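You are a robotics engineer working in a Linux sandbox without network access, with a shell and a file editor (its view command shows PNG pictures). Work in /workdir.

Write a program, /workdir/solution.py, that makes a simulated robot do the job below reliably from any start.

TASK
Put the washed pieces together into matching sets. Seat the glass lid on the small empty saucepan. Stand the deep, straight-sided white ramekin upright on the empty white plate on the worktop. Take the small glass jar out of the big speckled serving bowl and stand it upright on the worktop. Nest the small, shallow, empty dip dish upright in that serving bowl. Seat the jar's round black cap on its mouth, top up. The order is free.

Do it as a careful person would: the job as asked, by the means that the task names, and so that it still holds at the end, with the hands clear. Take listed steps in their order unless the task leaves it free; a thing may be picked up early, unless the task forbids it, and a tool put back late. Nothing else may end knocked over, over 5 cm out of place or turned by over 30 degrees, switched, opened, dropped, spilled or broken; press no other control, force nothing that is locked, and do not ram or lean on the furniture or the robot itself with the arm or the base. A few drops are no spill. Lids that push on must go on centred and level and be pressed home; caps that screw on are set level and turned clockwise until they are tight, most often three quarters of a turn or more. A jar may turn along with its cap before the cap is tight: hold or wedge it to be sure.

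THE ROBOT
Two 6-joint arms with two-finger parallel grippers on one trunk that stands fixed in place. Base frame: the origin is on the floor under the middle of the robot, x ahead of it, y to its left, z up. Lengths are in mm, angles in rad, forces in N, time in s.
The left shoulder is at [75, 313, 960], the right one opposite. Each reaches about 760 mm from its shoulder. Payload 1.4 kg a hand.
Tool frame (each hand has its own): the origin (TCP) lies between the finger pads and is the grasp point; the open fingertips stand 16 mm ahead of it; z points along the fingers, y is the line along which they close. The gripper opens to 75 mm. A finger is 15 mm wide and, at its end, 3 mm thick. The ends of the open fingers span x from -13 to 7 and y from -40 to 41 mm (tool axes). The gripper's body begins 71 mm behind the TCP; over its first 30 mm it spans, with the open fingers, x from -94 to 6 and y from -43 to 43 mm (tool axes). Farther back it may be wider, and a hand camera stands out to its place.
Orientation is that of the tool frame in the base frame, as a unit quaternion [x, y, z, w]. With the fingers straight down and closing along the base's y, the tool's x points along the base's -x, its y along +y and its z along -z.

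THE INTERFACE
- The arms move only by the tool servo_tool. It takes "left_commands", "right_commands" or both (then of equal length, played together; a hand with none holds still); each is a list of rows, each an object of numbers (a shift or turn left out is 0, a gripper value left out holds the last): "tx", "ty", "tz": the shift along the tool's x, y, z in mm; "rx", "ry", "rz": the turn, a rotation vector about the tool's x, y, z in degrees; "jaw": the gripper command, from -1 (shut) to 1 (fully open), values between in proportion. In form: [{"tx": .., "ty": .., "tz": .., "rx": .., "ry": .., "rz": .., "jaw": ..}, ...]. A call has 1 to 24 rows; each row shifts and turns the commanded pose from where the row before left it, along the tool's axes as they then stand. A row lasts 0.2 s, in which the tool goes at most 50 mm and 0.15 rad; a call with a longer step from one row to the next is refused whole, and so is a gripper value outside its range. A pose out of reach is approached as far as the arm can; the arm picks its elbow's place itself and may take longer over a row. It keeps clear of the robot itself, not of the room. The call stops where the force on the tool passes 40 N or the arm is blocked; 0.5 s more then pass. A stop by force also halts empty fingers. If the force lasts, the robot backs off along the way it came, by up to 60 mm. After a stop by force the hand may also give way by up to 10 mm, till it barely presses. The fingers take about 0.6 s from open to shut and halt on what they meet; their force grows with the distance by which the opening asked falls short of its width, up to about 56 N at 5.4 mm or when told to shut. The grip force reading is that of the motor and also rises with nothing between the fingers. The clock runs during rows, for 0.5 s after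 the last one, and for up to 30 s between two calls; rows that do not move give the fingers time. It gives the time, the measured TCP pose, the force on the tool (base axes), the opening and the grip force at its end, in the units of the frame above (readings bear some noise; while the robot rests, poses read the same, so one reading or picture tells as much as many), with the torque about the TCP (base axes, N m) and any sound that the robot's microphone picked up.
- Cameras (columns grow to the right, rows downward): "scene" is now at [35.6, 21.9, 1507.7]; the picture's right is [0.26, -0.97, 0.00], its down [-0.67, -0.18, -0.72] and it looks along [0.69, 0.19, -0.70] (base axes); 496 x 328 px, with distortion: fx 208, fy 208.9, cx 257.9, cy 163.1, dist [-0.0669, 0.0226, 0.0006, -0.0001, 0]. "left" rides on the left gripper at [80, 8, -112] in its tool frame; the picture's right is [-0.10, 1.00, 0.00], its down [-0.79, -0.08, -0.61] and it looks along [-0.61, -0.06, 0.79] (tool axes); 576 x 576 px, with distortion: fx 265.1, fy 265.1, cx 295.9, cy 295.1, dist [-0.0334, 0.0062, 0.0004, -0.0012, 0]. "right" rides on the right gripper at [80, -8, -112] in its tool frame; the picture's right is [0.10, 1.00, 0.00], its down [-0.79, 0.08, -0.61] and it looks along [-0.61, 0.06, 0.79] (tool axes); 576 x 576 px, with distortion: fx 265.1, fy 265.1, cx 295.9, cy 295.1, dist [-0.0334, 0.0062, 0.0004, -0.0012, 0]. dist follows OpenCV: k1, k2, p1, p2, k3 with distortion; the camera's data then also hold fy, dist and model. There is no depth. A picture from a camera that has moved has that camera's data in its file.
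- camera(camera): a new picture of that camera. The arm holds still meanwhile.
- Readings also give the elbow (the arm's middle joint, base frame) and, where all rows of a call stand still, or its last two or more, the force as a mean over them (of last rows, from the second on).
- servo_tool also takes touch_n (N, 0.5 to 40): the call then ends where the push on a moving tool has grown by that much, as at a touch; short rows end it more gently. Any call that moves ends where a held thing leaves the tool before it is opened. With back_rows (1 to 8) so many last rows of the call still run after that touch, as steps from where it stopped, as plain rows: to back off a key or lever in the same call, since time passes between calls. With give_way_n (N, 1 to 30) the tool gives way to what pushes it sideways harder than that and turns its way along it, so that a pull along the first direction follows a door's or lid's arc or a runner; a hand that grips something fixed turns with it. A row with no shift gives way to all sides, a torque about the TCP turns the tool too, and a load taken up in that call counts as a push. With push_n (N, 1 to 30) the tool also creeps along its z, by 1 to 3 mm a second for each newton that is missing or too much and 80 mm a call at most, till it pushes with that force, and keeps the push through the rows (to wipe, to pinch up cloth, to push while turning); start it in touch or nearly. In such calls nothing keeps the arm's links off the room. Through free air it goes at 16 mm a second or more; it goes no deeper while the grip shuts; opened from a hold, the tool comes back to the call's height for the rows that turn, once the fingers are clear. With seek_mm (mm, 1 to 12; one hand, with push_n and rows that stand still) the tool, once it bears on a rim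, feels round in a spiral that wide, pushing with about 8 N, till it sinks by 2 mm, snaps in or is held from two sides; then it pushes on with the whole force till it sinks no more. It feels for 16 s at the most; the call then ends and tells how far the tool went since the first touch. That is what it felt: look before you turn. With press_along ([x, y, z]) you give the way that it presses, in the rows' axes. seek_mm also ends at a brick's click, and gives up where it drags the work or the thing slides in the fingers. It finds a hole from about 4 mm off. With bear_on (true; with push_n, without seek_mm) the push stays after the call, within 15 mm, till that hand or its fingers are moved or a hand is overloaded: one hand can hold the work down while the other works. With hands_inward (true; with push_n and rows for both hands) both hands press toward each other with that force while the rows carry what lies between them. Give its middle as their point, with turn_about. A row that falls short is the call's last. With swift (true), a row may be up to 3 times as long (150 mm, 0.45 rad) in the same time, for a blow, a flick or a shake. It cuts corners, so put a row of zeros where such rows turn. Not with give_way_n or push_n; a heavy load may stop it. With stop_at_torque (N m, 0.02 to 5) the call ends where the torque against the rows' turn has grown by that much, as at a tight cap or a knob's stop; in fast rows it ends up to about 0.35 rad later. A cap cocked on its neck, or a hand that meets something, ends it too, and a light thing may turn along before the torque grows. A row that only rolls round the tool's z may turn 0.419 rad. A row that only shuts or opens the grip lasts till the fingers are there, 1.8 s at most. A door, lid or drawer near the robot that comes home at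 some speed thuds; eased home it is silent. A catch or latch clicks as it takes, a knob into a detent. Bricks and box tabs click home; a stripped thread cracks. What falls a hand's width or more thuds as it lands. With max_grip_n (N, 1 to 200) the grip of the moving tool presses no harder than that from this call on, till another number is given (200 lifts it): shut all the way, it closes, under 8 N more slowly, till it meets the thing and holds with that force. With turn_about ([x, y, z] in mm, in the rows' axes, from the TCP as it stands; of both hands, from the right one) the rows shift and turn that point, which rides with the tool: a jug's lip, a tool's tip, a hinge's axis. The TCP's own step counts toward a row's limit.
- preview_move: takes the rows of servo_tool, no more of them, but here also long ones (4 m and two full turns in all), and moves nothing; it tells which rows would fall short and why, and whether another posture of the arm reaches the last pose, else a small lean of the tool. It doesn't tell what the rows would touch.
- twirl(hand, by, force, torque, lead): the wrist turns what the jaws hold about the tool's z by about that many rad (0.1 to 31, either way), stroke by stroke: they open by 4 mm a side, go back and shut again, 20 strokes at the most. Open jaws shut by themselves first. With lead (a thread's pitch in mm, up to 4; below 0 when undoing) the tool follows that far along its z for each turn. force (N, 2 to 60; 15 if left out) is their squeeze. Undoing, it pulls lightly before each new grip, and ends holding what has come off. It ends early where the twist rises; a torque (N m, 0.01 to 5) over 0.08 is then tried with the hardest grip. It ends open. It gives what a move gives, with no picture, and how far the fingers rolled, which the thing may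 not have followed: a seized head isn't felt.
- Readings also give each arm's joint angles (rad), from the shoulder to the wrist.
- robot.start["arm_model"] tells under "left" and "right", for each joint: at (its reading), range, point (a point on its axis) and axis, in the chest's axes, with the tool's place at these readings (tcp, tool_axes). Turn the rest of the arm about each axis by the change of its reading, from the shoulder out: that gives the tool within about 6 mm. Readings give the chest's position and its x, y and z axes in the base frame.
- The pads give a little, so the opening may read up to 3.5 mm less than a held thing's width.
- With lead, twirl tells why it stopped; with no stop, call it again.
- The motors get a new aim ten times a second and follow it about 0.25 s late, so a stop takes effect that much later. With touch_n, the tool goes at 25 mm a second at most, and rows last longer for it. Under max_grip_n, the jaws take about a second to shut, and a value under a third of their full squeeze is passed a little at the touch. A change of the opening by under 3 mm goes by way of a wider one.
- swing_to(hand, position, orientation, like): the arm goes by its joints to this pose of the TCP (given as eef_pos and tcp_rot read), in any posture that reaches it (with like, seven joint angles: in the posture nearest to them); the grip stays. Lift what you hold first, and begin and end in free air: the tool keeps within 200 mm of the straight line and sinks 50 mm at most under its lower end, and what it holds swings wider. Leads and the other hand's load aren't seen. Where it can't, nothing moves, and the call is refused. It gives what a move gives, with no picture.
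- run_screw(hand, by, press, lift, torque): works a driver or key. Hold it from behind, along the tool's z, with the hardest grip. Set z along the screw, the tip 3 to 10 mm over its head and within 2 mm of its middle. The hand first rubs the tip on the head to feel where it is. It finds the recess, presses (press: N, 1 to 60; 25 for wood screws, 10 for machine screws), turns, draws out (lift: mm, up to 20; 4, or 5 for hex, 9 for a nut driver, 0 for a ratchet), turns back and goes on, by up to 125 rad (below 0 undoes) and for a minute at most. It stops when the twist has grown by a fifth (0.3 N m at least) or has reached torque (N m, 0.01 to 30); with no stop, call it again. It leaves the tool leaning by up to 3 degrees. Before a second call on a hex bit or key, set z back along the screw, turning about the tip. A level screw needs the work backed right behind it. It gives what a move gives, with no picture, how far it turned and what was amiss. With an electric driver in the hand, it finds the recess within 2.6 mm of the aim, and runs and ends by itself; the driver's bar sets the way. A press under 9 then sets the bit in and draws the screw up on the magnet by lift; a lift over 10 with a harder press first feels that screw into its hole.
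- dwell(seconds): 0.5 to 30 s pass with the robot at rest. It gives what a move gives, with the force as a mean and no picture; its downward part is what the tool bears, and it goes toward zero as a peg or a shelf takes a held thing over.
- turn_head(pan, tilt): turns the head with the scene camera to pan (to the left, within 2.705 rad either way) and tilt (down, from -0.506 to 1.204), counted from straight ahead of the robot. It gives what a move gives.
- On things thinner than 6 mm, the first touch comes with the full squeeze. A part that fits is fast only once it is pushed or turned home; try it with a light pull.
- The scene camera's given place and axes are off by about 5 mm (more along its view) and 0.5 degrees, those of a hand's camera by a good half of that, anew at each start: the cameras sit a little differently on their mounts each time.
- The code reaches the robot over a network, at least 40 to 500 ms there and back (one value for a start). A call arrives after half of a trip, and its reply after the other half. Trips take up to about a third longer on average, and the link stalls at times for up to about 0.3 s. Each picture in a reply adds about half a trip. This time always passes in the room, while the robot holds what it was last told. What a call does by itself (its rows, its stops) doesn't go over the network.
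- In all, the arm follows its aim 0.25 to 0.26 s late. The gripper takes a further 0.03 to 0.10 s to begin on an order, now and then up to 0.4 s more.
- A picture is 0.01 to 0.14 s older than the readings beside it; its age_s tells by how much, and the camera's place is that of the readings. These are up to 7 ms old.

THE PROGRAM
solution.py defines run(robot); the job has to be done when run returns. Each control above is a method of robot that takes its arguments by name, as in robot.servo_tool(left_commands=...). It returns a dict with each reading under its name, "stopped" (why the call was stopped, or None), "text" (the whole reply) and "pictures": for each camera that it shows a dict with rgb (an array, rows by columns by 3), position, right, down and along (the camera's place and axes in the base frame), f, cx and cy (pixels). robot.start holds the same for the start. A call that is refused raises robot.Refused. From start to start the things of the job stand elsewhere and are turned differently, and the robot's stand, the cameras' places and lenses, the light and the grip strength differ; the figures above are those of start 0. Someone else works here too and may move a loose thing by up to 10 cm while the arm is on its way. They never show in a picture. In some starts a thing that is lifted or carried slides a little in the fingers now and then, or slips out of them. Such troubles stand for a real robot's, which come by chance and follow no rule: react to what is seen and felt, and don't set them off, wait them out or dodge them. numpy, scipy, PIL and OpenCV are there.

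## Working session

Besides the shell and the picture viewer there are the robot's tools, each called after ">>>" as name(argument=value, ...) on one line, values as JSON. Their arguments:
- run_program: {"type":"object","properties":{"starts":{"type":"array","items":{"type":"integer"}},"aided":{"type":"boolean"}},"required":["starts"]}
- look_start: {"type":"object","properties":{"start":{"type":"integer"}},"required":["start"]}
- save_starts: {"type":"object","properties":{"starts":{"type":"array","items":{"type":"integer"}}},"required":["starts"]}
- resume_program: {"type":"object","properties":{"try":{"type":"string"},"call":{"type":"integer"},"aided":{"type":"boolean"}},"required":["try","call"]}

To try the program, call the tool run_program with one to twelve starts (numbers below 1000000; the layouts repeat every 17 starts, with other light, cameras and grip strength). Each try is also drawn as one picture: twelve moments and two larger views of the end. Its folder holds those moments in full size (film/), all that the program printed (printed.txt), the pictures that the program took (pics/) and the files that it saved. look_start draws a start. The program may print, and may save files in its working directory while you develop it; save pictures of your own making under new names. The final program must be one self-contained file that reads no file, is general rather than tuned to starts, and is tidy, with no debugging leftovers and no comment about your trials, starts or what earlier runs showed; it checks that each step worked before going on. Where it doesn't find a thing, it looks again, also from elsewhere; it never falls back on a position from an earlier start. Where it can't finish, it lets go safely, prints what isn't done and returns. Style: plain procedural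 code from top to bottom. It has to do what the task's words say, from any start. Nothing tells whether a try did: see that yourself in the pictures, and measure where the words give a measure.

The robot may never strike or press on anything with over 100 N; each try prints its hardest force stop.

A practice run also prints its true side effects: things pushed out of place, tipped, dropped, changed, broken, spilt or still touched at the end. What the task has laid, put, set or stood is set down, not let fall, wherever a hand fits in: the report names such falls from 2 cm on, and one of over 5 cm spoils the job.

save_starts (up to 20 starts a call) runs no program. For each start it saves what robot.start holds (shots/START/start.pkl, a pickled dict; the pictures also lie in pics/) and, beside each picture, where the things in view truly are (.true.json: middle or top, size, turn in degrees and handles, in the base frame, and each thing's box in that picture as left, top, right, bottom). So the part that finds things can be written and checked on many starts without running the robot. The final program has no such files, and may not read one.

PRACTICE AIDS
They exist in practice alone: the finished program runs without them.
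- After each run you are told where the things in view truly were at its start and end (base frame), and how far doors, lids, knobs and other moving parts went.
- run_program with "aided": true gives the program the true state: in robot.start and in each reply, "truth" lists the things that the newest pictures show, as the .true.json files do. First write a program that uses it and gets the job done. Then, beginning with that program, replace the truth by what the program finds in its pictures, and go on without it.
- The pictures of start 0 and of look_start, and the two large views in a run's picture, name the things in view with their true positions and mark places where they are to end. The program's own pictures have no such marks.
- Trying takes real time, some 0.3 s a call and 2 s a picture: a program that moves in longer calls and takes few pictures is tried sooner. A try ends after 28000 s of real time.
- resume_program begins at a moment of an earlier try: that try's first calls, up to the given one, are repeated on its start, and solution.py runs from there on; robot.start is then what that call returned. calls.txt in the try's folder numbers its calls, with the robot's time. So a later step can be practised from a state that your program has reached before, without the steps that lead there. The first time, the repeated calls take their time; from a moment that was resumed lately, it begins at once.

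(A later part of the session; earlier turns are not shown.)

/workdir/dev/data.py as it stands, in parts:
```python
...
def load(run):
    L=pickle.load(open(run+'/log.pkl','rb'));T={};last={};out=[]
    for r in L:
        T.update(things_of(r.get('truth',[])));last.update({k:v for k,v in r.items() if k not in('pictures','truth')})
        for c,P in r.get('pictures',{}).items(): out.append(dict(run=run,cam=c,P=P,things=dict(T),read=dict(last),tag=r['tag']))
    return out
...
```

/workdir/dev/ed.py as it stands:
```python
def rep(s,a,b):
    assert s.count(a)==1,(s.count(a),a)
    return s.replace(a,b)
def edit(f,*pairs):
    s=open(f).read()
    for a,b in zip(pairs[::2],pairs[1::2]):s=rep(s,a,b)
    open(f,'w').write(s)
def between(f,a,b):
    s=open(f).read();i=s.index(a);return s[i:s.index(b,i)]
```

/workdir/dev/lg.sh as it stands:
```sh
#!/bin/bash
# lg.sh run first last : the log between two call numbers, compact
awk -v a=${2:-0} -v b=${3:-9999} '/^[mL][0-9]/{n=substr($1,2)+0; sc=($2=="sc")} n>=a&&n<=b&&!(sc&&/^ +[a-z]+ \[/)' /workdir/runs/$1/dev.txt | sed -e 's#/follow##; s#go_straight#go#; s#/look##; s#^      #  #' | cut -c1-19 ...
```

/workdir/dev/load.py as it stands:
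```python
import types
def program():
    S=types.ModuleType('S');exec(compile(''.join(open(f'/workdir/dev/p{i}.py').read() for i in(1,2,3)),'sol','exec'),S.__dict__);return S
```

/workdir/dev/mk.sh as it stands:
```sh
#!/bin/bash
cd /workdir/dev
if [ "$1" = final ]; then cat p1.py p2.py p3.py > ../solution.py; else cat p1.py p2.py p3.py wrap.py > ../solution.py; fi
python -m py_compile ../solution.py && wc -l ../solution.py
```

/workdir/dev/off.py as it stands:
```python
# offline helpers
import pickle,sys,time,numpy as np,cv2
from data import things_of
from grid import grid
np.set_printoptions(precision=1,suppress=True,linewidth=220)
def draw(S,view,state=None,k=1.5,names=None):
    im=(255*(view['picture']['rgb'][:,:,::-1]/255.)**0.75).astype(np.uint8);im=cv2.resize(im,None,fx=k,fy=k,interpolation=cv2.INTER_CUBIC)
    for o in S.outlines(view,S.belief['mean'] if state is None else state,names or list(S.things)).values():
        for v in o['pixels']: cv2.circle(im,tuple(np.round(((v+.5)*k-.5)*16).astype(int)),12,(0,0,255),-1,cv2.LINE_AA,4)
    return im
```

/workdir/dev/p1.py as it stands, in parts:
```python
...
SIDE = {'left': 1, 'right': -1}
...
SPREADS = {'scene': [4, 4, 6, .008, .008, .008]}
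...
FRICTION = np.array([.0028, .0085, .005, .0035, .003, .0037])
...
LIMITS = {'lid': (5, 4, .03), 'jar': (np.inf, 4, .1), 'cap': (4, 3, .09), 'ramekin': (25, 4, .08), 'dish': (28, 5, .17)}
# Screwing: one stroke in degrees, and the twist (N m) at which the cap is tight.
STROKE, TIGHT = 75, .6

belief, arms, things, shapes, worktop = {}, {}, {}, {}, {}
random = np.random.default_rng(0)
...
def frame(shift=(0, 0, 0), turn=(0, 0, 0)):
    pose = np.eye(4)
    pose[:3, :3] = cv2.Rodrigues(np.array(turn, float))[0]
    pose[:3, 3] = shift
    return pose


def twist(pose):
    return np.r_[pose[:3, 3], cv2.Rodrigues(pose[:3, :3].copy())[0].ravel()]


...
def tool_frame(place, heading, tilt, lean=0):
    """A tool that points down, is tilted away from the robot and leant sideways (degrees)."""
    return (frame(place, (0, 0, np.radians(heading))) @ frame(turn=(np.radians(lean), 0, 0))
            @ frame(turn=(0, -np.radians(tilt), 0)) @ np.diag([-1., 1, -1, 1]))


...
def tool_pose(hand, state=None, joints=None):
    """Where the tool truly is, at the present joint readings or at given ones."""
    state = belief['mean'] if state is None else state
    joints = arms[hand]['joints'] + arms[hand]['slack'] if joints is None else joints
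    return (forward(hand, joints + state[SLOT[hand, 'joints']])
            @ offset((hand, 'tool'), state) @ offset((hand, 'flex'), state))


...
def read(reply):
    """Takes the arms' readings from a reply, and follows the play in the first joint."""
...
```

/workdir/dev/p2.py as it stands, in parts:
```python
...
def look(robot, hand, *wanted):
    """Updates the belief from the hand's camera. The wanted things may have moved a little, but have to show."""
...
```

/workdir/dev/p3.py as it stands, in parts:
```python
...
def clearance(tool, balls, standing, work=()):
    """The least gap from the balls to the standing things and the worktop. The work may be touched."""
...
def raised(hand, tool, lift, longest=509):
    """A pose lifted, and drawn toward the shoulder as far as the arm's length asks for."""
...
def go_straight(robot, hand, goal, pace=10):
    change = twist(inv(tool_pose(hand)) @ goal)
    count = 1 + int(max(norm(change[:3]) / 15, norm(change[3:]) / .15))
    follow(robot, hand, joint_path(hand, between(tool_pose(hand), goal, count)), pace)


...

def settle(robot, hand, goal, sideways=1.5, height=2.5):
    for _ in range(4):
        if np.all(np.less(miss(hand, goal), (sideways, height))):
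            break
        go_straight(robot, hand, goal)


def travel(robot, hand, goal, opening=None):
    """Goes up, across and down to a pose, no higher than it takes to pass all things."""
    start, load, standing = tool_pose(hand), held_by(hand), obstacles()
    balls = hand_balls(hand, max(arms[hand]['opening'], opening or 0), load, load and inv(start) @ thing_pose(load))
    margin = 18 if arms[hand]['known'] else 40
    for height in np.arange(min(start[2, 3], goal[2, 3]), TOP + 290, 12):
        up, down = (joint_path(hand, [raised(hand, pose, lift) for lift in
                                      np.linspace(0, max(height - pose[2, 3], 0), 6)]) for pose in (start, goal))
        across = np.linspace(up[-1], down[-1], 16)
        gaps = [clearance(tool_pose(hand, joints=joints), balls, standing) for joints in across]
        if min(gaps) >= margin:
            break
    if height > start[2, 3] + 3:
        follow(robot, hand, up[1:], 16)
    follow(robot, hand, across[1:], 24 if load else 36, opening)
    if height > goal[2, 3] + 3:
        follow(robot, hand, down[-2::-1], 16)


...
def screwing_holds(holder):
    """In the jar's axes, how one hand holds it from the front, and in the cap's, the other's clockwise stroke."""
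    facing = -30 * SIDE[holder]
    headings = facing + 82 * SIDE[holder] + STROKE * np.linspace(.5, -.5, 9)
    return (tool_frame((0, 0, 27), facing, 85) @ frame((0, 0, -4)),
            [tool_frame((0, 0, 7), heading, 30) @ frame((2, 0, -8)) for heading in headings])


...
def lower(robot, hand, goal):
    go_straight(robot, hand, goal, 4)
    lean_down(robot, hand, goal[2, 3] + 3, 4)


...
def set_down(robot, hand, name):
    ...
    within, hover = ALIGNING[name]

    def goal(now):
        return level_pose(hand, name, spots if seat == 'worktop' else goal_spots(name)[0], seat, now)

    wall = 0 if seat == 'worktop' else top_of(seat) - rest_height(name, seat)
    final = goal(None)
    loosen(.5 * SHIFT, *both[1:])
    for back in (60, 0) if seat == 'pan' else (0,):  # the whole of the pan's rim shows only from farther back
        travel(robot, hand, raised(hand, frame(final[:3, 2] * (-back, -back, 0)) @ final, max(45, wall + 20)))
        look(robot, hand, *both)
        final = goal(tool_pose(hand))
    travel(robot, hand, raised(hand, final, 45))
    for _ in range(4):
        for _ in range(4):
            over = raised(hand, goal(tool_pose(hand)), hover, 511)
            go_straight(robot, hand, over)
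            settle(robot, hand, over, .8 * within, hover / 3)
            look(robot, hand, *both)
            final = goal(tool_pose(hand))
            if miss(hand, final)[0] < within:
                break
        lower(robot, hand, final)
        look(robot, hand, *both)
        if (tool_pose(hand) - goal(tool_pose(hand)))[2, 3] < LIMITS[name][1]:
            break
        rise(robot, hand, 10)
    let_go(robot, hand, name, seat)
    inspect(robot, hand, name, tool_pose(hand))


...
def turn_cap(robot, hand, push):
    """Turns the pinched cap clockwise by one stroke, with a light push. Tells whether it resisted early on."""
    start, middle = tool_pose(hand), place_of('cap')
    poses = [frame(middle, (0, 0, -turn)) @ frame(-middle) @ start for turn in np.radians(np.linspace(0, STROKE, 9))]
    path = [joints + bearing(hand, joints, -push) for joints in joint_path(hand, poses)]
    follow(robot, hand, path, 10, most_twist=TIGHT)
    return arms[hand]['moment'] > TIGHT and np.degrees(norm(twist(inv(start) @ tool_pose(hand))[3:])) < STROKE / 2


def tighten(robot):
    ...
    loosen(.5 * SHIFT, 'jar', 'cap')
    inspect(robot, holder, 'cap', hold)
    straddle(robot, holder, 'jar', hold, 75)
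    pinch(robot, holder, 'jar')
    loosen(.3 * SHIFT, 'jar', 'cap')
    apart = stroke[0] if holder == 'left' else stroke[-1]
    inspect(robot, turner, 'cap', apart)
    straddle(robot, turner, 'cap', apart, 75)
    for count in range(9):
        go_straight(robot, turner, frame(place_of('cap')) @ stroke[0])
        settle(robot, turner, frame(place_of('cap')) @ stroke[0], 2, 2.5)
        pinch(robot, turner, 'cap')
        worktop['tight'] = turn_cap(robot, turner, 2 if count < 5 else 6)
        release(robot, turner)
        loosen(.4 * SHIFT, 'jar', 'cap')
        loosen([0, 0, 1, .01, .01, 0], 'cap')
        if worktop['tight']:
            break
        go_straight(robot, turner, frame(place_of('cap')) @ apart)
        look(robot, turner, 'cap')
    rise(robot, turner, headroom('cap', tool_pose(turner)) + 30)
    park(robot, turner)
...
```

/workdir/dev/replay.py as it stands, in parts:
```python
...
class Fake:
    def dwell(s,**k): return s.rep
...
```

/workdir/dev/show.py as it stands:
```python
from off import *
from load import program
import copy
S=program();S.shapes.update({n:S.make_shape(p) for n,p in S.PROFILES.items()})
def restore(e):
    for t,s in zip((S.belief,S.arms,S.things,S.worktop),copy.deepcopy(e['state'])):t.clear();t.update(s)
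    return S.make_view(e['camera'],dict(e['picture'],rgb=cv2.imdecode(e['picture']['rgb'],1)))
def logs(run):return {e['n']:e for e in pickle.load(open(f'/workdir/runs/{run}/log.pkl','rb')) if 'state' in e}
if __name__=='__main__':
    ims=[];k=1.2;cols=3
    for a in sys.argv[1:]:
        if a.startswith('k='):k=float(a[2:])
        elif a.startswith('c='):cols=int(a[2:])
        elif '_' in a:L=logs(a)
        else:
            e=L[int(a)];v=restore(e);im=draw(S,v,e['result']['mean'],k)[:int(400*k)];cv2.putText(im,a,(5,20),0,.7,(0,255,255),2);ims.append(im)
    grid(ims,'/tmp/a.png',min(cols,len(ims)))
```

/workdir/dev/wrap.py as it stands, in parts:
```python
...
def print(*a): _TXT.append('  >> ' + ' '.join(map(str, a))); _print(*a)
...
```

```bash
cd /workdir/dev; for s in 10 0 19 18; do echo == $s; grep "turn_cap\|yaw\|!!\|tighten/pinch" ../runs/020_start$s/dev.txt | sed -e 's#/follow##; s#/look##g; s# gain.*| cap# cap#' | cut -c1-170 | tail -n +5; done; grep -h "lid\b.*\(turn\|screw\)" ../runs/020_start10/*.txt | head -3 | cut -c1-300
```

```text
== 10
L254 ri tighten/straddle d2/0.5 cap* 0.71/58 cap [466.9 -40.2 979.8] t0.8 err[-2.1 -4.3 0.0] tt0 yaw -74.0 -44.0 z986.0
L261 ri tighten/straddle d1/0.3 cap* 0.70/54 cap [466.8 -40.5 979.8] t0.6 err[-2.2 -3.6 0.0] tt0 yaw -74.0 -45.0 z986.0
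m267 t581 r tighten/pinch/set_fingers [467 -46 995] short[-0.2 0.9 2.2] F[0 -0 1] o49.4/60 M-0.01
m277 t598 r tighten/turn_cap [461 -44 994] short[2.0 -0.3 6.2] F[-4 -3 0] o49.4/60 M0.12
L282 ri tighten d1/0.3 cap* 0.71/61 cap [465.1 -43.0 979.6] t0.3 err[-2.9 -5.1 0.9] tt0 yaw -149.0 -45.0 z985.0
m285 t615 r tighten/pinch/set_fingers [465 -48 993] short[-0.0 -0.1 0.5] F[7 3 2] o49.4/60 M0.01
m295 t632 r tighten/turn_cap [458 -46 991] short[1.7 0.7 5.3] F[-7 -5 -1] o49.4/60 M0.18
L300 ri tighten d1/0.1 cap* 0.70/60 cap [463.8 -43.2 979.2] t0.3 err[-3.2 -4.2 1.4] tt0 yaw 136.0 -45.0 z984.0
m306 t653 r tighten/pinch/set_fingers [464 -49 986] short[0.6 -0.0 -6.3] F[-0 -0 -0] o49.4/60 M-0.03
m309 t658 r tighten/turn_cap [463 -51 985] short[7.4 -3.8 6.7] F[6 1 4] o49.4/60 M0.65
L320 le tighten/inspect d4/0.2 cap* 0.67/52 cap [465.2 -46.7 979.1] t0.6 err[-2.7 -7.7 1.3] tt0 yaw 130.0 -45.0 z984.0
== 0
L220 le tighten/straddle d3/0.2 cap* 0.70/63 cap [427.0 15.0 980.1] t1.9 err[10.3 4.0 0.3] tt0 yaw -107.0 -66.0 z986.0
L223 le tighten/straddle d1/0.2 cap* 0.71/63 cap [426.9 15.1 980.0] t1.6 err[10.0 4.1 0.3] tt0 yaw -107.0 -66.0 z986.0
m226 t494 l tighten/pinch/set_fingers [420 15 995] short[-1.2 -1.6 1.7] F[-3 4 0] o49.8/56 M-0.03
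m235 t509 l tighten/turn_cap [425 23 993] short[2.0 0.2 4.2] F[-5 3 0] o49.8/55 M0.08
L240 le tighten d1/0.1 cap* 0.69/63 cap [425.8 15.6 980.0] t1.1 err[9.9 3.6 0.2] tt1 yaw 180.0 -66.0 z986.0
m242 t523 l tighten/pinch/set_fingers [419 15 994] short[-1.1 -2.0 1.3] F[-0 1 -0] o49.8/56 M-0.02
m251 t538 l tighten/turn_cap [425 24 993] short[3.4 1.4 4.6] F[-5 2 1] o49.8/56 M0.15
L256 le tighten d1/0.1 cap* 0.69/63 cap [425.5 16.5 979.2] t0.5 err[9.6 4.5 0.5] tt2 yaw 106.0 -66.0 z985.0
m258 t552 l tighten/pinch/set_fingers [418 15 993] short[-2.4 -2.4 0.5] F[-2 3 -0] o49.8/56 M-0.07
m267 t568 l tighten/turn_cap [424 26 992] short[3.2 1.0 4.8] F[-7 2 0] o49.6/56 M0.09
L272 le tighten d0/0.1 cap* 0.70/63 cap [424.6 17.3 979.0] t0.2 err[9.5 4.3 1.2] tt2 yaw 32.0 -66.0 z984.0
m274 t582 l tighten/pinch/set_fingers [417 16 992] short[-2.0 -2.8 0.2] F[2 -0 2] o49.6/56 M-0.06
m280 t592 l tighten/turn_cap [422 22 991] short[1.9 -3.6 4.1] F[-4 -2 -1] o49.6/56 M0.83
L285 le tighten d1/0.1 cap* 0.66/63 cap [426.3 14.9 978.1] t0.5 err[9.3 3.9 0.3] tt2 yaw -18.0 -67.0 z984.0
m287 t607 l tighten/pinch/set_fingers [420 15 991] short[-0.9 -1.6 0.2] F[-2 1 -0] o49.4/56 M0.02
m289 t611 l tighten/turn_cap [424 12 991] short[1.1 -10.0 5.5] F[3 -6 3] o49.4/56 M0.74
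L299 ri tighten/inspect d2/0.3 cap* 0.68/52 cap [430.8 13.3 977.2] t0.6 err[7.8 2.3 0.5] tt0 yaw -23.0 -72.0 z983.0
== 19
L212 ri tighten/straddle d2/0.5 cap* 0.71/58 cap [414.9 32.5 979.6] t0.6 err[1.0 5.4 -0.1] tt0 yaw -106.0 -64.0 z986.0
L216 ri tighten/straddle d0/0.1 cap* 0.73/59 cap [414.9 32.8 979.7] t0.4 err[0.9 5.7 -0.1] tt0 yaw -106.0 -64.0 z986.0
m218 t487 r tighten/pinch/set_fingers [415 28 991] short[-0.0 0.7 -1.9] F[-2 -1 -0] o49.5/57 M0.06
m227 t503 r tighten/turn_cap [410 28 991] short[1.9 -1.1 7.0] F[-4 -4 0] o49.5/56 M0.11
L232 ri tighten d1/0.2 cap* 0.75/59 cap [413.7 32.0 979.1] t0.2 err[0.7 6.0 0.3] tt0 yaw 178.0 -64.0 z985.0
m235 t519 r tighten/pinch/set_fingers [414 27 992] short[0.4 -0.1 -0.4] F[4 3 2] o49.5/57 M-0.05
m244 t535 r tighten/turn_cap [408 26 992] short[1.9 -1.9 6.9] F[-4 -6 -0] o49.5/57 M0.07
L249 ri tighten d1/0.0 cap* 0.72/59 cap [413.0 31.1 978.2] t0.2 err[1.0 6.1 0.5] tt0 yaw 103.0 -64.0 z984.0
m251 t549 r tighten/pinch/set_fingers [412 26 991] short[-0.3 0.4 0.2] F[-3 -2 -0] o49.5/57 M-0.03
m260 t565 r tighten/turn_cap [408 26 991] short[2.0 -2.1 6.9] F[-4 -6 1] o49.5/57 M0.12
L265 ri tighten d0/0.1 cap* 0.69/59 cap [412.6 31.1 977.5] t0.5 err[0.5 7.1 -0.2] tt0 yaw 27.0 -64.0 z984.0
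m267 t579 r tighten/pinch/set_fingers [413 26 990] short[0.5 0.4 -0.3] F[4 2 4] o49.5/57 M-0.01
m274 t592 r tighten/turn_cap [407 23 991] short[1.9 -3.8 7.7] F[-1 -7 1] o49.5/56 M1.20
L279 ri tighten d1/0.2 cap* 0.71/61 cap [409.9 31.4 977.5] t1.3 err[0.8 6.4 -0.3] tt2 yaw -18.0 -66.0 z984.0
m281 t605 r tighten/pinch/set_fingers [410 25 990] short[-0.0 -0.2 -0.4] F[2 3 0] o49.5/57 M-0.04
m283 t609 r tighten/turn_cap [409 24 989] short[7.5 -4.0 5.9] F[5 1 4] o49.5/57 M0.69
L294 le tighten/inspect d3/0.2 cap* 0.72/51 cap [414.0 26.9 977.8] t0.3 err[2.0 3.9 1.1] tt0 yaw -18.0 -65.0 z983.0
== 18
L223 ri tighten/straddle d1/0.2 cap* 0.71/60 cap [413.6 -101.1 979.0] t0.4 err[-4.4 -1.1 -0.8] tt0 yaw -103.0 -69.0 z986.0
L226 ri tighten/straddle d1/0.2 cap* 0.73/60 cap [413.6 -100.9 979.0] t0.5 err[-4.4 -1.0 -0.7] tt0 yaw -103.0 -69.0 z986.0
m230 t495 r tighten/pinch/set_fingers [413 -107 991] short[-0.3 0.1 -0.6] F[5 2 2] o49.6/60 M-0.06
m239 t510 r tighten/turn_cap [408 -103 991] short[3.0 0.9 6.1] F[-2 -3 -1] o49.6/59 M0.10
L244 ri tighten d0/0.2 cap* 0.73/63 cap [412.1 -102.9 978.6] t0.9 err[-3.9 -1.9 -0.2] tt0 yaw -178.0 -70.0 z985.0
m246 t524 r tighten/pinch/set_fingers [412 -109 993] short[-0.3 -0.1 1.2] F[-1 0 -0] o49.6/59 M-0.01
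m255 t538 r tighten/turn_cap [406 -105 992] short[2.5 1.1 5.7] F[-3 -3 1] o49.6/59 M0.09
L260 ri tighten d0/0.0 cap* 0.72/62 cap [411.4 -103.4 977.9] t1.1 err[-4.7 -1.4 0.1] tt0 yaw 108.0 -70.0 z984.0
m262 t551 r tighten/pinch/set_fingers [411 -109 990] short[-0.3 0.2 -1.2] F[1 2 0] o49.3/59 M-0.06
m271 t566 r tighten/turn_cap [405 -106 988] short[2.4 0.7 4.6] F[-2 -3 0] o49.3/59 M0.07
L276 ri tighten d0/0.0 cap* 0.71/63 cap [410.5 -104.1 977.2] t1.1 err[-4.6 -2.2 -0.6] tt0 yaw 34.0 -70.0 z984.0
m278 t579 r tighten/pinch/set_fingers [411 -109 989] short[0.1 1.3 -1.1] F[4 2 2] o49.3/59 M0.01
m285 t590 r tighten/turn_cap [406 -108 989] short[3.2 -1.0 6.0] F[3 -2 2] o49.3/59 M0.87
L290 ri tighten d1/0.2 cap* 0.73/63 cap [410.4 -103.0 976.6] t1.3 err[-4.7 -1.0 -0.1] tt1 yaw -14.0 -71.0 z983.0
m293 t604 r tighten/pinch/set_fingers [410 -110 987] short[0.1 -1.6 -2.3] F[3 2 1] o49.3/59 M0.10
m295 t607 r tighten/turn_cap [409 -111 987] short[8.7 -3.8 5.8] F[3 -2 2] o49.3/59 M0.75
L306 le tighten/inspect d1/0.4 cap* 0.74/50 cap [411.9 -102.8 976.8] t1.2 err[-4.2 -1.9 0.1] tt0 yaw -16.0 -72.0 z983.0
```

```bash
cd /workdir/dev; ./lg.sh 020_start10 254 310 | grep "^m" | cut -c1-130 | sed 's/tighten.//'; echo; for s in 18 21; do grep -B3 -A1 "Setback" ../runs/020_start$s/dev.txt | cut -c1-220; done
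```

```text
m255 t560 r straddle/settle/go [471 -44 1023] short[4.9 2.1 3.6] F[-3 -0 -3] o74.9/0 M0.00
m256 t561 r straddle/settle/go [461 -48 1013] short[-5.7 -1.8 -5.9] F[-1 -0 -4] o74.9/0 M0.02
m257 t563 r straddle/settle/go [475 -43 1025] short[7.8 3.3 6.2] F[-8 -3 -7] o74.9/0 M-0.05
m258 t565 r straddle/settle/go [456 -51 1012] short[-10.3 -4.9 -6.9] F[4 2 -1] o74.9/0 M-0.04
m259 t567 r straddle/go [458 -51 1006] short[-9.3 -5.2 13.0] F[2 2 5] o74.9/0 M-0.06
m262 t572 r straddle/settle/go [463 -49 988] short[-3.8 -3.5 -4.8] F[3 1 2] o74.9/0 M0.05
m263 t574 r straddle/settle/go [464 -47 986] short[-3.0 -0.4 -6.6] F[-0 -0 1] o74.9/0 M-0.04
m264 t576 r straddle/settle/go [467 -47 992] short[0.1 -1.2 -0.8] F[-3 -1 -2] o74.9/0 M-0.07
m265 t577 r go [466 -47 989] short[-0.3 -0.7 -3.2] F[6 2 3] o74.9/0 M0.06
m266 t579 r settle/go [467 -47 993] short[0.1 0.1 0.5] F[-5 -2 -3] o74.9/0 M0.00
m267 t581 r pinch/set_fingers [467 -46 995] short[-0.2 0.9 2.2] F[0 -0 1] o49.4/60 M-0.01
m277 t598 r turn_cap [461 -44 994] short[2.0 -0.3 6.2] F[-4 -3 0] o49.4/60 M0.12
m278 t600 r release [461 -44 995] short[3.0 -0.8 7.9] F[-2 -1 0] o49.4/60 M0.04
m279 t602 r release/set_fingers [461 -44 995] short[3.0 -0.8 7.9] F[-2 -3 -2] o74.6/0 M0.02
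m280 t606 r go [468 -47 993] short[1.1 -0.6 -0.1] F[-6 -2 -4] o74.6/0 M-0.01
m283 t611 r go [465 -48 988] short[0.3 0.4 -4.4] F[6 3 2] o74.6/0 M-0.04
m284 t613 r settle/go [465 -48 993] short[0.2 0.0 0.1] F[4 2 2] o74.6/0 M-0.04
m285 t615 r pinch/set_fingers [465 -48 993] short[-0.0 -0.1 0.5] F[7 3 2] o49.4/60 M0.01
m295 t632 r turn_cap [458 -46 991] short[1.7 0.7 5.3] F[-7 -5 -1] o49.4/60 M0.18
m296 t634 r release [459 -45 991] short[3.2 -0.8 5.4] F[0 -0 -1] o49.4/60 M-0.01
m297 t636 r release/set_fingers [459 -45 992] short[3.5 -0.6 6.0] F[0 0 0] o74.9/0 M0.04
m298 t640 r go [465 -48 994] short[-0.1 1.2 1.5] F[-3 0 -0] o74.9/0 M-0.06
m301 t645 r go [463 -51 987] short[-0.5 -1.9 -4.6] F[6 2 2] o74.9/0 M-0.07
m302 t646 r settle/go [466 -47 995] short[1.8 2.0 2.8] F[1 0 0] o74.9/0 M0.00
m303 t648 r settle/go [463 -49 989] short[-0.9 -0.3 -2.7] F[6 3 3] o74.9/0 M0.01
m304 t650 r settle/go [462 -49 998] short[-1.0 -0.5 5.6] F[-2 -0 -2] o74.9/0 M0.02
m305 t651 r settle/go [463 -49 986] short[-0.0 0.0 -6.3] F[2 1 1] o74.9/0 M0.04
m306 t653 r pinch/set_fingers [464 -49 986] short[0.6 -0.0 -6.3] F[-0 -0 -0] o49.4/60 M-0.03
m309 t658 r turn_cap [463 -51 985] short[7.4 -3.8 6.7] F[6 1 4] o49.4/60 M0.65
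m310 t660 r release [463 -51 985] short[8.3 -5.3 6.4] F[-5 -3 -4] o49.4/61 M0.07

m117 t268 r move/pick_up/straddle/travel/follow [413 -264 967] short[-0.4 -0.5 -1.2] F[1 0 2] o28.1/0
m118 t270 r move/pick_up/straddle/go_straight/follow [413 -263 956] short[-0.6 0.4 -0.5] F[1 -1 2] o28.1/0
L120 ri move/pick_up/straddle/look/look d2/0.0 dis* 0.31/166 gain [34] MOVED | dish [426.1 -258.1 899.9] t0.0 err[-38.9 -26.1 -0.1] tt0
  >> Setback: the dish is not where it was thought to be.
m122 t275 r recover/free_hand/release [412 -263 956] short[-1.0 0.2 0.0] F[2 -0 2] o28.1/0
m69 t188 r move/set_down/lower/lean_down/follow [609 32 946] short[0.6 0.2 -1.8] F[-1 -0 0] o9.1/52
m70 t190 r move/set_down/lower/lean_down/follow [609 33 944] short[3.8 0.7 6.6] F[-4 -2 -1] o9.1/52
L72 ri move/set_down/look/look d1/0.2 pla* 0.35/158 ram* 0.66/125 gain [1 -2] MOVED | ramekin [633.7 1.0 907.3] t0.2 err[0.8 -5.0 0.3] tt1 | plate [636.1 1.1 900.3] t0.1 err[6.1 6.1 0.3] tt0
  >> Setback: the plate is not where it was thought to be.
m75 t203 r recover/free_hand/put_aside/travel/follow [486 -39 1175] short[1.8 0.6 -8.4] F[3 2 -0] o9.1/52
```

```bash
cd /workdir/dev; export OMP_NUM_THREADS=1; ./lg.sh 020_start21 56 72 | cut -c1-220 | grep "^L"; python show.py k=1.1 c=3 020_start21 $(./lg.sh 020_start21 56 72 | grep -o "^L[0-9]*" | tr -d L | tail -3); python - <<'E'
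import re,collections,numpy as np,glob
for d in sorted(glob.glob('../runs/020_*')):
    R=collections.defaultdict(list);runs=collections.Counter();k=0
    for l in open(d+'/dev.txt'):
        m=re.match(r'm\d+ t\d+ (\w) (\S+) \[.*?\] short\[(.*?)\]',l)
        if m and '/settle/' in m[2]: R[m[1]].append([float(x) for x in m[3].split()]);k+=1
        elif k: runs[k]+=1;k=0
    print(d[-7:],{h:(len(v),np.sqrt((np.array(v)**2).mean(0)).round(1).tolist()) for h,v in R.items()},sorted(runs.items()))
E
```

```text
L59 ri move/pick_up/look d1/0.2 ram* 0.69/124 lid 0.37/14 gain [3] | ramekin [421.2 -90.5 929.8] t1.3 err[1.7 -0.5 -0.2] tt1
L62 ri move/set_down/look d5/0.5 pla* 0.63/97 ram* 0.72/125 gain [2 4] | ramekin [632.2 -5.4 955.1] t0.8 err[2.2 -2.7 2.1] tt1 | plate [635.7 0.3 900.2] t0.0 err[5.7 5.3 0.2] tt0
L67 ri move/set_down/look d3/0.2 pla* 0.42/102 ram* 0.68/125 gain [-0 1] | ramekin [633.8 -0.0 918.3] t0.3 err[0.7 -5.1 1.3] tt0 | plate [635.9 0.8 900.3] t0.1 err[5.8 5.8 0.3] tt0
L72 ri move/set_down/look d1/0.2 pla* 0.35/158 ram* 0.66/125 gain [1 -2] MOVED | ramekin [633.7 1.0 907.3] t0.2 err[0.8 -5.0 0.3] tt1 | plate [636.1 1.1 900.3] t0.1 err[6.1 6.1 0.3] tt0
_start0 {'l': (13, [0.9, 1.0, 3.5]), 'r': (4, [1.0, 0.9, 2.2])} [(1, 8), (2, 1), (3, 1), (4, 1)]
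start10 {'r': (35, [2.8, 1.5, 3.7]), 'l': (2, [0.3, 0.7, 2.1])} [(1, 8), (3, 3), (4, 5)]
start18 {'l': (3, [1.0, 1.0, 0.9]), 'r': (7, [1.0, 1.0, 2.1])} [(1, 6), (2, 2)]
start19 {'l': (7, [0.7, 0.9, 1.8]), 'r': (7, [0.7, 0.7, 3.5])} [(1, 9), (2, 1), (3, 1)]
start21 {'l': (3, [0.6, 0.7, 1.1]), 'r': (6, [0.5, 0.8, 1.7])} [(1, 9)]
```

View /tmp/a.png

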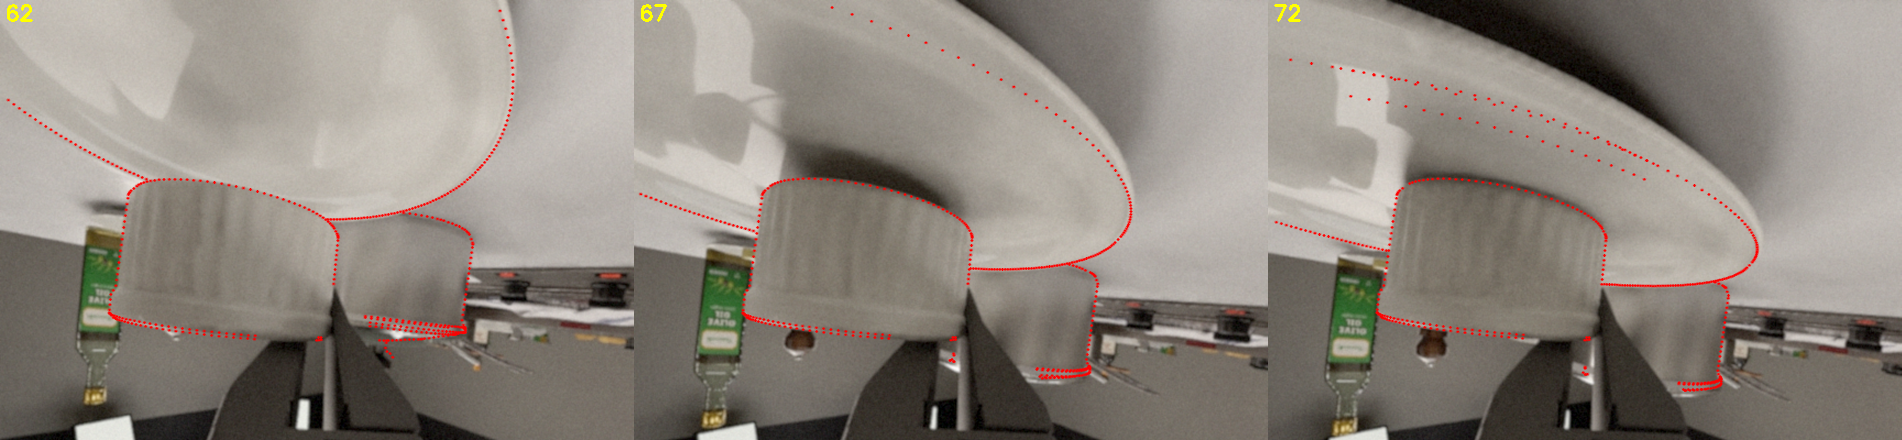

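```bash
cd /workdir/dev; cat > ex5.py <<'E'

def run(robot):
    rng=np.random.default_rng(1)
    belief['cov'] = np.diag(np.square(np.concatenate(list(SPREADS.values()))));belief['mean'] = np.zeros(len(belief['cov']))
    for hand in SIDE: arms[hand] = {'slack': np.zeros(6), 'way': np.zeros(6), 'sag': np.zeros(6), 'known': False, 'wide': 75}
    read(robot.dwell(seconds=.5))
    for hand, arm in arms.items(): arm['aim']=arm['joints'].copy()
    h=HAND;home=frame((0,0,25))@tool_pose(h);go_straight(robot,h,home);F0=FRICTION.copy();out=[]
    for pace,k in ((10,1),(3,1),(10,.6),(3,.6),(1.5,.8)):
        FRICTION[:]=F0*k;E=[];go_straight(robot,h,home,3)
        for i in range(10):
            g=frame(rng.uniform(-4,4,3))@home;j0=arms[h]['joints'].copy();w0=arms[h]['way'].copy();go_straight(robot,h,g,pace);a=arms[h]
            E.append((tool_pose(h)-g)[:3,3]);out.append((pace,k,j0,a['due'].copy(),a['joints'].copy(),w0,a['way'].copy()))
        o=out[-10:];rev=np.array([np.where((x[5]!=x[6]),(x[4]-x[3])*x[6],np.nan) for x in o])
        print(pace,k,np.sqrt((np.array(E)**2).mean(0)).round(1),'overshoot on reversal mrad',(1e3*np.nanmean(rev,0)).round(1))
E
cp ../solution.py /tmp/keep.py; (cat p1.py p2.py p3.py ex5.py; echo "HAND='right'") > ../solution.py
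```

```text
(no output)
```

>>> resume_program(try="020_start10", call=254)

```text
start 10: the program crashed; ended at 560 s after 2 calls; force stops 0; side effects: pesto jar is still touched; picture: runs/021_start10/film.png
truly, at the start (base frame, mm): small saucepan lid middle [471.0, 47.0, 929.0], turned 2.0 degrees; small saucepan middle [730.0, 111.0, 949.0], turned 90.0 degrees; ramekin middle [479.0, -251.0, 923.0], turned -98.0 degrees; side plate middle [680.0, -205.0, 910.0], turned -90.0 degrees; green pesto jar middle [680.0, -425.0, 950.0], turned -90.0 degrees; right worktop top [820.0, -185.0, 900.0], turned -90.0 degrees; dip dish middle [446.0, -481.0, 915.0], turned 179.0 degrees; serving bowl middle [680.0, -425.0, 942.0], turned -90.0 degrees; lid middle [500.0, -160.0, 906.0], turned -90.0 degrees; inset hob front knob middle [565.0, 238.0, 920.0], turned to 0.0 degrees (shut 0.0, open 240.0); top utensil chest drawer middle [642.0, -200.0, 779.0], slid to 0.0 (shut 0.0, open 475.0); inset hob rear knob middle [670.0, 238.0, 920.0], turned to 0.0 degrees (shut 0.0, open 240.0); right pan cupboard door middle [444.0, 338.0, 510.0], turned to 0.0 degrees (shut 0.0, open 108.0); second utensil chest drawer middle [642.0, -200.0, 635.0], slid to 0.0 (shut 0.0, open 475.0); striped tea towel middle [642.0, 599.0, 915.0], its own corners [[844.0, 560.0, 913.0], [874.0, 535.0, 913.0], [568.0, 510.0, 913.0], [522.0, 496.0, 915.0]], 38% lying open
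truly, at the end (base frame, mm): small saucepan lid middle [730.0, 28.0, 1015.0], turned 0.0 degrees; small saucepan middle [730.0, 111.0, 949.0], turned 90.0 degrees; ramekin middle [683.0, -205.0, 929.0], turned -78.0 degrees; side plate middle [680.0, -205.0, 910.0], turned -90.0 degrees; green pesto jar middle [470.0, -37.0, 943.0], turned -44.0 degrees; right worktop top [820.0, -185.0, 900.0], turned -90.0 degrees; dip dish middle [676.0, -425.0, 922.0], turned -143.0 degrees; serving bowl middle [680.0, -425.0, 942.0], turned -90.0 degrees; lid middle [469.0, -36.0, 986.0], turned -74.0 degrees; top utensil chest drawer middle [642.0, -200.0, 779.0], slid to 0.0 (shut 0.0, open 475.0); inset hob front knob middle [565.0, 238.0, 920.0], turned to 0.0 degrees (shut 0.0, open 240.0); inset hob rear knob middle [670.0, 238.0, 920.0], turned to 0.0 degrees (shut 0.0, open 240.0); second utensil chest drawer middle [642.0, -200.0, 635.0], slid to 0.0 (shut 0.0, open 475.0)
truly, parts that move: inset hob front knob turns from 0 (shut) to 240 (open) degrees: 0 at the start, 0 to 0 on the way, 0 at the end; top utensil chest drawer slides from 0 (shut) to 475 (open) mm: 0 at the start, 0 to 0 on the way, 0 at the end; inset hob rear knob turns from 0 (shut) to 240 (open) degrees: 0 at the start, 0 to 0 on the way, 0 at the end; right pan cupboard door turns from 0 (shut) to 108 (open) degrees: 0 at the start, 0 to 0 on the way, 0 at the end; second utensil chest drawer slides from 0 (shut) to 475 (open) mm: 0 at the start, 0 to 0 on the way, 0 at the end
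Traceback (most recent call last):
  File "solution.py", line 1429, in run
    h=HAND;home=frame((0,0,25))@tool_pose(h);go_straight(robot,h,home);F0=FRICTION.copy();out=[]
                                             ~~~~~~~~~~~^^^^^^^^^^^^^^
  File "solution.py", line 884, in go_straight
    follow(robot, hand, joint_path(hand, between(tool_pose(hand), goal, count)), pace)
    ~~~~~~^^^^^^^^^^^^^^^^^^^^^^^^^^^^^^^^^^^^^^^^^^^^^^^^^^^^^^^^^^^^^^^^^^^^^^^^^^^^
  File "solution.py", line 878, in follow
    send(robot, hand, aims, pace, opening, most_twist=most_twist)
    ~~~~^^^^^^^^^^^^^^^^^^^^^^^^^^^^^^^^^^^^^^^^^^^^^^^^^^^^^^^^^
  File "solution.py", line 851, in send
    raise Setback(f"the {hand} arm stopped: {reply['stopped'] or 'out of reach'}", None)
<run_path>.Setback: ('the right arm stopped: out of reach', None)
```

```bash
cd /workdir/runs/021_start10; ls . pics | head -20; tail -3 calls.txt | cut -c1-900; cd /workdir/dev; python - <<'E'
from show import *
L=pickle.load(open('/workdir/runs/020_start10/log.pkl','rb'))
for e in L:
    if e['n'] in(253,255): print(e['rep']['right_joint angles'],e['rep']['right_eef_pos'],e['rep']['text'][:150])
E
```

```text
.:
calls.txt
film
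film.png
pics
printed.txt
solution.py

pics:
298_right.json
298_right.png
254 556.9 s camera
255 558.2 s dwell
256 560.4 s servo_tool
[0.497, 0.742, 0.0, 0.635, 1.424, 1.098, -0.991] [464.8, -31.1, 1027.6] time: 556.6
left_eef_pos: [461.6, -35.2, 937.7]
left_tcp_rot: [0.134, 0.713, -0.224, 0.651]
left_wrist_force: [-0.1, 0.0, 1.6]
left_mean force: [-0.6,
[0.501, 0.761, 0.0, 0.599, 1.417, 1.105, -0.995] [471.1, -26.6, 1028.9] time: 559.5
left_eef_pos: [461.6, -35.2, 937.7]
left_tcp_rot: [0.134, 0.713, -0.224, 0.651]
left_wrist_force: [-1.1, 0.4, 0.5]
left_moment: [0.12, 0.0
```

```bash
cd /workdir/dev; sed -i 's/home=frame((0,0,25))@tool_pose(h)/home=raised(h,tool_pose(h),0,503)/' ex5.py; (cat p1.py p2.py p3.py ex5.py; echo "HAND='right'") > ../solution.py
```

```text
(no output)
```

>>> resume_program(try="020_start10", call=254)

```text
start 10: the program ran to its end; ended at 702 s after 59 calls; force stops 0; side effects: pesto jar is still touched; picture: runs/022_start10/film.png
truly, at the start (base frame, mm): small saucepan lid middle [471.0, 47.0, 929.0], turned 2.0 degrees; small saucepan middle [730.0, 111.0, 949.0], turned 90.0 degrees; ramekin middle [479.0, -251.0, 923.0], turned -98.0 degrees; side plate middle [680.0, -205.0, 910.0], turned -90.0 degrees; green pesto jar middle [680.0, -425.0, 950.0], turned -90.0 degrees; right worktop top [820.0, -185.0, 900.0], turned -90.0 degrees; dip dish middle [446.0, -481.0, 915.0], turned 179.0 degrees; serving bowl middle [680.0, -425.0, 942.0], turned -90.0 degrees; lid middle [500.0, -160.0, 906.0], turned -90.0 degrees; inset hob front knob middle [565.0, 238.0, 920.0], turned to 0.0 degrees (shut 0.0, open 240.0); top utensil chest drawer middle [642.0, -200.0, 779.0], slid to 0.0 (shut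 0.0, open 475.0); inset hob rear knob middle [670.0, 238.0, 920.0], turned to 0.0 degrees (shut 0.0, open 240.0); right pan cupboard door middle [444.0, 338.0, 510.0], turned to 0.0 degrees (shut 0.0, open 108.0); second utensil chest drawer middle [642.0, -200.0, 635.0], slid to 0.0 (shut 0.0, open 475.0); striped tea towel middle [642.0, 599.0, 915.0], its own corners [[844.0, 560.0, 913.0], [874.0, 535.0, 913.0], [568.0, 510.0, 913.0], [522.0, 496.0, 915.0]], 38% lying open
truly, at the end (base frame, mm): small saucepan lid middle [730.0, 28.0, 1015.0], turned 0.0 degrees; small saucepan middle [730.0, 111.0, 949.0], turned 90.0 degrees; ramekin middle [683.0, -205.0, 929.0], turned -78.0 degrees; side plate middle [680.0, -205.0, 910.0], turned -90.0 degrees; green pesto jar middle [470.0, -37.0, 943.0], turned -45.0 degrees; dip dish middle [676.0, -425.0, 922.0], turned -143.0 degrees; serving bowl middle [680.0, -425.0, 942.0], turned -90.0 degrees; lid middle [470.0, -37.0, 986.0], turned -74.0 degrees; top utensil chest drawer middle [642.0, -200.0, 779.0], slid to 0.0 (shut 0.0, open 475.0); inset hob front knob middle [565.0, 238.0, 920.0], turned to 0.0 degrees (shut 0.0, open 240.0); inset hob rear knob middle [670.0, 238.0, 920.0], turned to 0.0 degrees (shut 0.0, open 240.0); second utensil chest drawer middle [642.0, -200.0, 635.0], slid to 0.0 (shut 0.0, open 475.0)
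truly, parts that move: inset hob front knob turns from 0 (shut) to 240 (open) degrees: 0 at the start, 0 to 0 on the way, 0 at the end; top utensil chest drawer slides from 0 (shut) to 475 (open) mm: 0 at the start, 0 to 0 on the way, 0 at the end; inset hob rear knob turns from 0 (shut) to 240 (open) degrees: 0 at the start, 0 to 0 on the way, 0 at the end; right pan cupboard door turns from 0 (shut) to 108 (open) degrees: 0 at the start, 0 to 0 on the way, 0 at the end; second utensil chest drawer slides from 0 (shut) to 475 (open) mm: 0 at the start, 0 to 0 on the way, 0 at the end
10 1 [3.7 2.9 3.9] overshoot on reversal mrad [-3.4 -1.4  7.3  0.8 -0.   1.5]
3 1 [2.3 2.  3. ] overshoot on reversal mrad [ 0.4 -2.6  5.8 -5.9 -2.3  2.9]
10 0.6 [1.9 1.9 3.9] overshoot on reversal mrad [ -3.2 -11.9  -3.8 -12.7  -3.1  -0.6]
3 0.6 [3.5 2.3 4.5] overshoot on reversal mrad [-1.8 -6.9 11.5  0.  -0.1 -0. ]
1.5 0.8 [3.7 2.1 4.3] overshoot on reversal mrad [ -1.8  -7.9   8.2 -11.3  -1.2  -0.4]
```

```bash
cd /workdir/dev; export OMP_NUM_THREADS=1; python - <<'E'
from ed import *
edit('p1.py',"""# Screwing: one stroke in degrees, and the twist (N m) at which the cap is tight.
STROKE, TIGHT = 75, .6""","""# Screwing: one stroke and the least turn of a whole thread (degrees), and the twist (N m) of a tight cap.
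STROKE, THREAD, TIGHT = 75, 240, .6""")
edit('p3.py',"tool_frame((0, 0, 7), heading, 30) @ frame((2, 0, -8))","tool_frame((0, 0, 9.5), heading, 37) @ frame((2, 0, -8))",
'''    """Turns the pinched cap clockwise by one stroke, with a light push. Tells whether it resisted early on."""''',
'''    """Turns the pinched cap clockwise with a light push, by one stroke or until it resists. Tells how far."""''',
"return arms[hand]['moment'] > TIGHT and np.degrees(norm(twist(inv(start) @ tool_pose(hand))[3:])) < STROKE / 2",
"return np.degrees(norm(twist(inv(start) @ tool_pose(hand))[3:]))",
"    for count in range(9):\n","    turned = stalls = 0\n    for count in range(11):\n",
"""        worktop['tight'] = turn_cap(robot, turner, 2 if count < 5 else 6)
""","""        angle = turn_cap(robot, turner, 2 if count < 5 else 6)
        turned, stalls = (turned + angle, 0) if angle > STROKE / 2 else (turned, stalls + 1)
        worktop['tight'] = stalls >= (1 if turned > THREAD else 3)  # a grip that caught the jar stalls too
""",
"""def settle(robot, hand, goal, sideways=1.5, height=2.5):
    for _ in range(4):""","""def settle(robot, hand, goal, sideways, height):
    for _ in range(8):""",
"""    margin = 18 if arms[hand]['known'] else 40
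""","""    margin = 18 if arms[hand]['known'] else 40
    for _ in range(10):
        if clearance(goal, balls, standing) < 6:
            goal = raised(hand, goal, 10)
""",
'''    """Goes up, across and down to a pose, no higher than it takes to pass all things."""''',
'''    """Goes up, across and down to a pose or as near as there is room, no higher than it takes to pass all things."""''',
"""    for back in (60, 0) if seat == 'pan' else (0,):  # the whole of the pan's rim shows only from farther back
""","""    for back in (0,) if seat == 'worktop' else (60, 0):  # a seat's near side shows only from farther back
""",
"""        lower(robot, hand, final)
        look(robot, hand, *both)
""","""        lower(robot, hand, final)
        look(robot, hand, name)
""")
E
./mk.sh; (python t5.py 0 2 3 5 6 8 > /tmp/o0 & python t5.py 10 11 13 15 1 > /tmp/o1; wait); cat /tmp/o0 /tmp/o1 | cut -c1-230
```

```text
1509 ../solution.py
0: lid l t60 s0 L479 g18/32 c0 | ram l t45 s0 L478 g11/6 c0 | jar r t45 s0 L367 g14/23 c0 @15 | dis r t35 s0 L492 g18/7 c12 | cap l t25 s0 L461 g21/36 c0 | [1.6, 1.9] 1s
2: lid l t65 s0 L492 g7/25 c2 | ram l t45 s0 L478 g11/6 c0 | jar r t45 s0 L376 g14/23 c0 @30 | dis r t35 s0 L492 g18/7 c12 | cap l t25 s0 L454 g22/36 c0 | [1.5, 2.0] 1s
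3: lid l t70 s0 L480 g21/22 c0 | ram r t40 s0 L482 g13/6 c0 | jar r t40 s0 L397 g15/22 c0 @30 | dis r t30 s0 L490 g21/7 c9 | cap r t30 s0 L465 g22/35 c0 | [1.5, 2.0] 1s
5: lid l t50 s0 L477 g24/32 c0 | ram r t45 s0 L481 g11/6 c0 | jar r t30 s0 L352 g15/29 c0 @-75 | dis r t25 s0 L481 g23/7 c6 | cap l t30 s0 L464 g22/35 c0 | [2.4, 1.0] 2s
6: lid l t60 s0 L485 g24/32 c0 | ram l t50 s0 L476 g10/6 c0 | jar r t40 s0 L357 g15/21 c0 @-45 | dis r t30 s0 L492 g21/7 c11 | cap l t30 s0 L473 g22/35 c0 | [2.2, 1.4] 1s
8: lid l t60 s0 L488 g18/32 c1 | ram r t55 s0 L483 g8/6 c0 | jar r t40 s0 L320 g15/21 c0 @-135 | dis r t25 s0 L489 g23/6 c9 | cap r t25 s0 L412 g21/36 c0 | [3.3, inf] 1s
10: lid l t85 s0 L484 g20/24 c0 | ram r t50 s0 L479 g10/6 c0 | jar r t50 s0 L357 g13/24 c0 @-30 | dis r t45 s7 L498 g14/5 c24 | cap r t30 s0 L466 g22/35 c0 | [2.6, inf] 2s
11: lid l t60 s0 L486 g21/32 c0 | ram r t45 s0 L492 g11/6 c1 | jar r t40 s0 L325 g15/21 c0 @-120 | dis r t25 s0 L489 g23/6 c9 | cap r t25 s0 L417 g21/36 c0 | [3.1, inf] 1s
13: lid l t60 s0 L477 g24/32 c0 | ram r t50 s0 L493 g10/6 c2 | jar r t40 s0 L331 g15/21 c0 @-105 | dis r t30 s0 L490 g21/7 c9 | cap r t25 s0 L422 g21/36 c0 | [2.9, inf] 1s
15: lid l t60 s0 L471 g24/32 c0 | ram l t50 s0 L476 g10/6 c0 | jar r t40 s0 L372 g15/21 c0 @-15 | dis r t30 s0 L492 g21/7 c11 | cap l t25 s0 L477 g21/36 c0 | [1.9, 1.6] 1s
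1: lid l t60 s0 L478 g18/32 c0 | ram r t50 s0 L493 g10/6 c2 | jar r t40 s0 L331 g15/21 c0 @-105 | dis r t30 s0 L490 g21/7 c9 | cap r t25 s0 L422 g21/36 c0 | [2.9, inf] 1s
```

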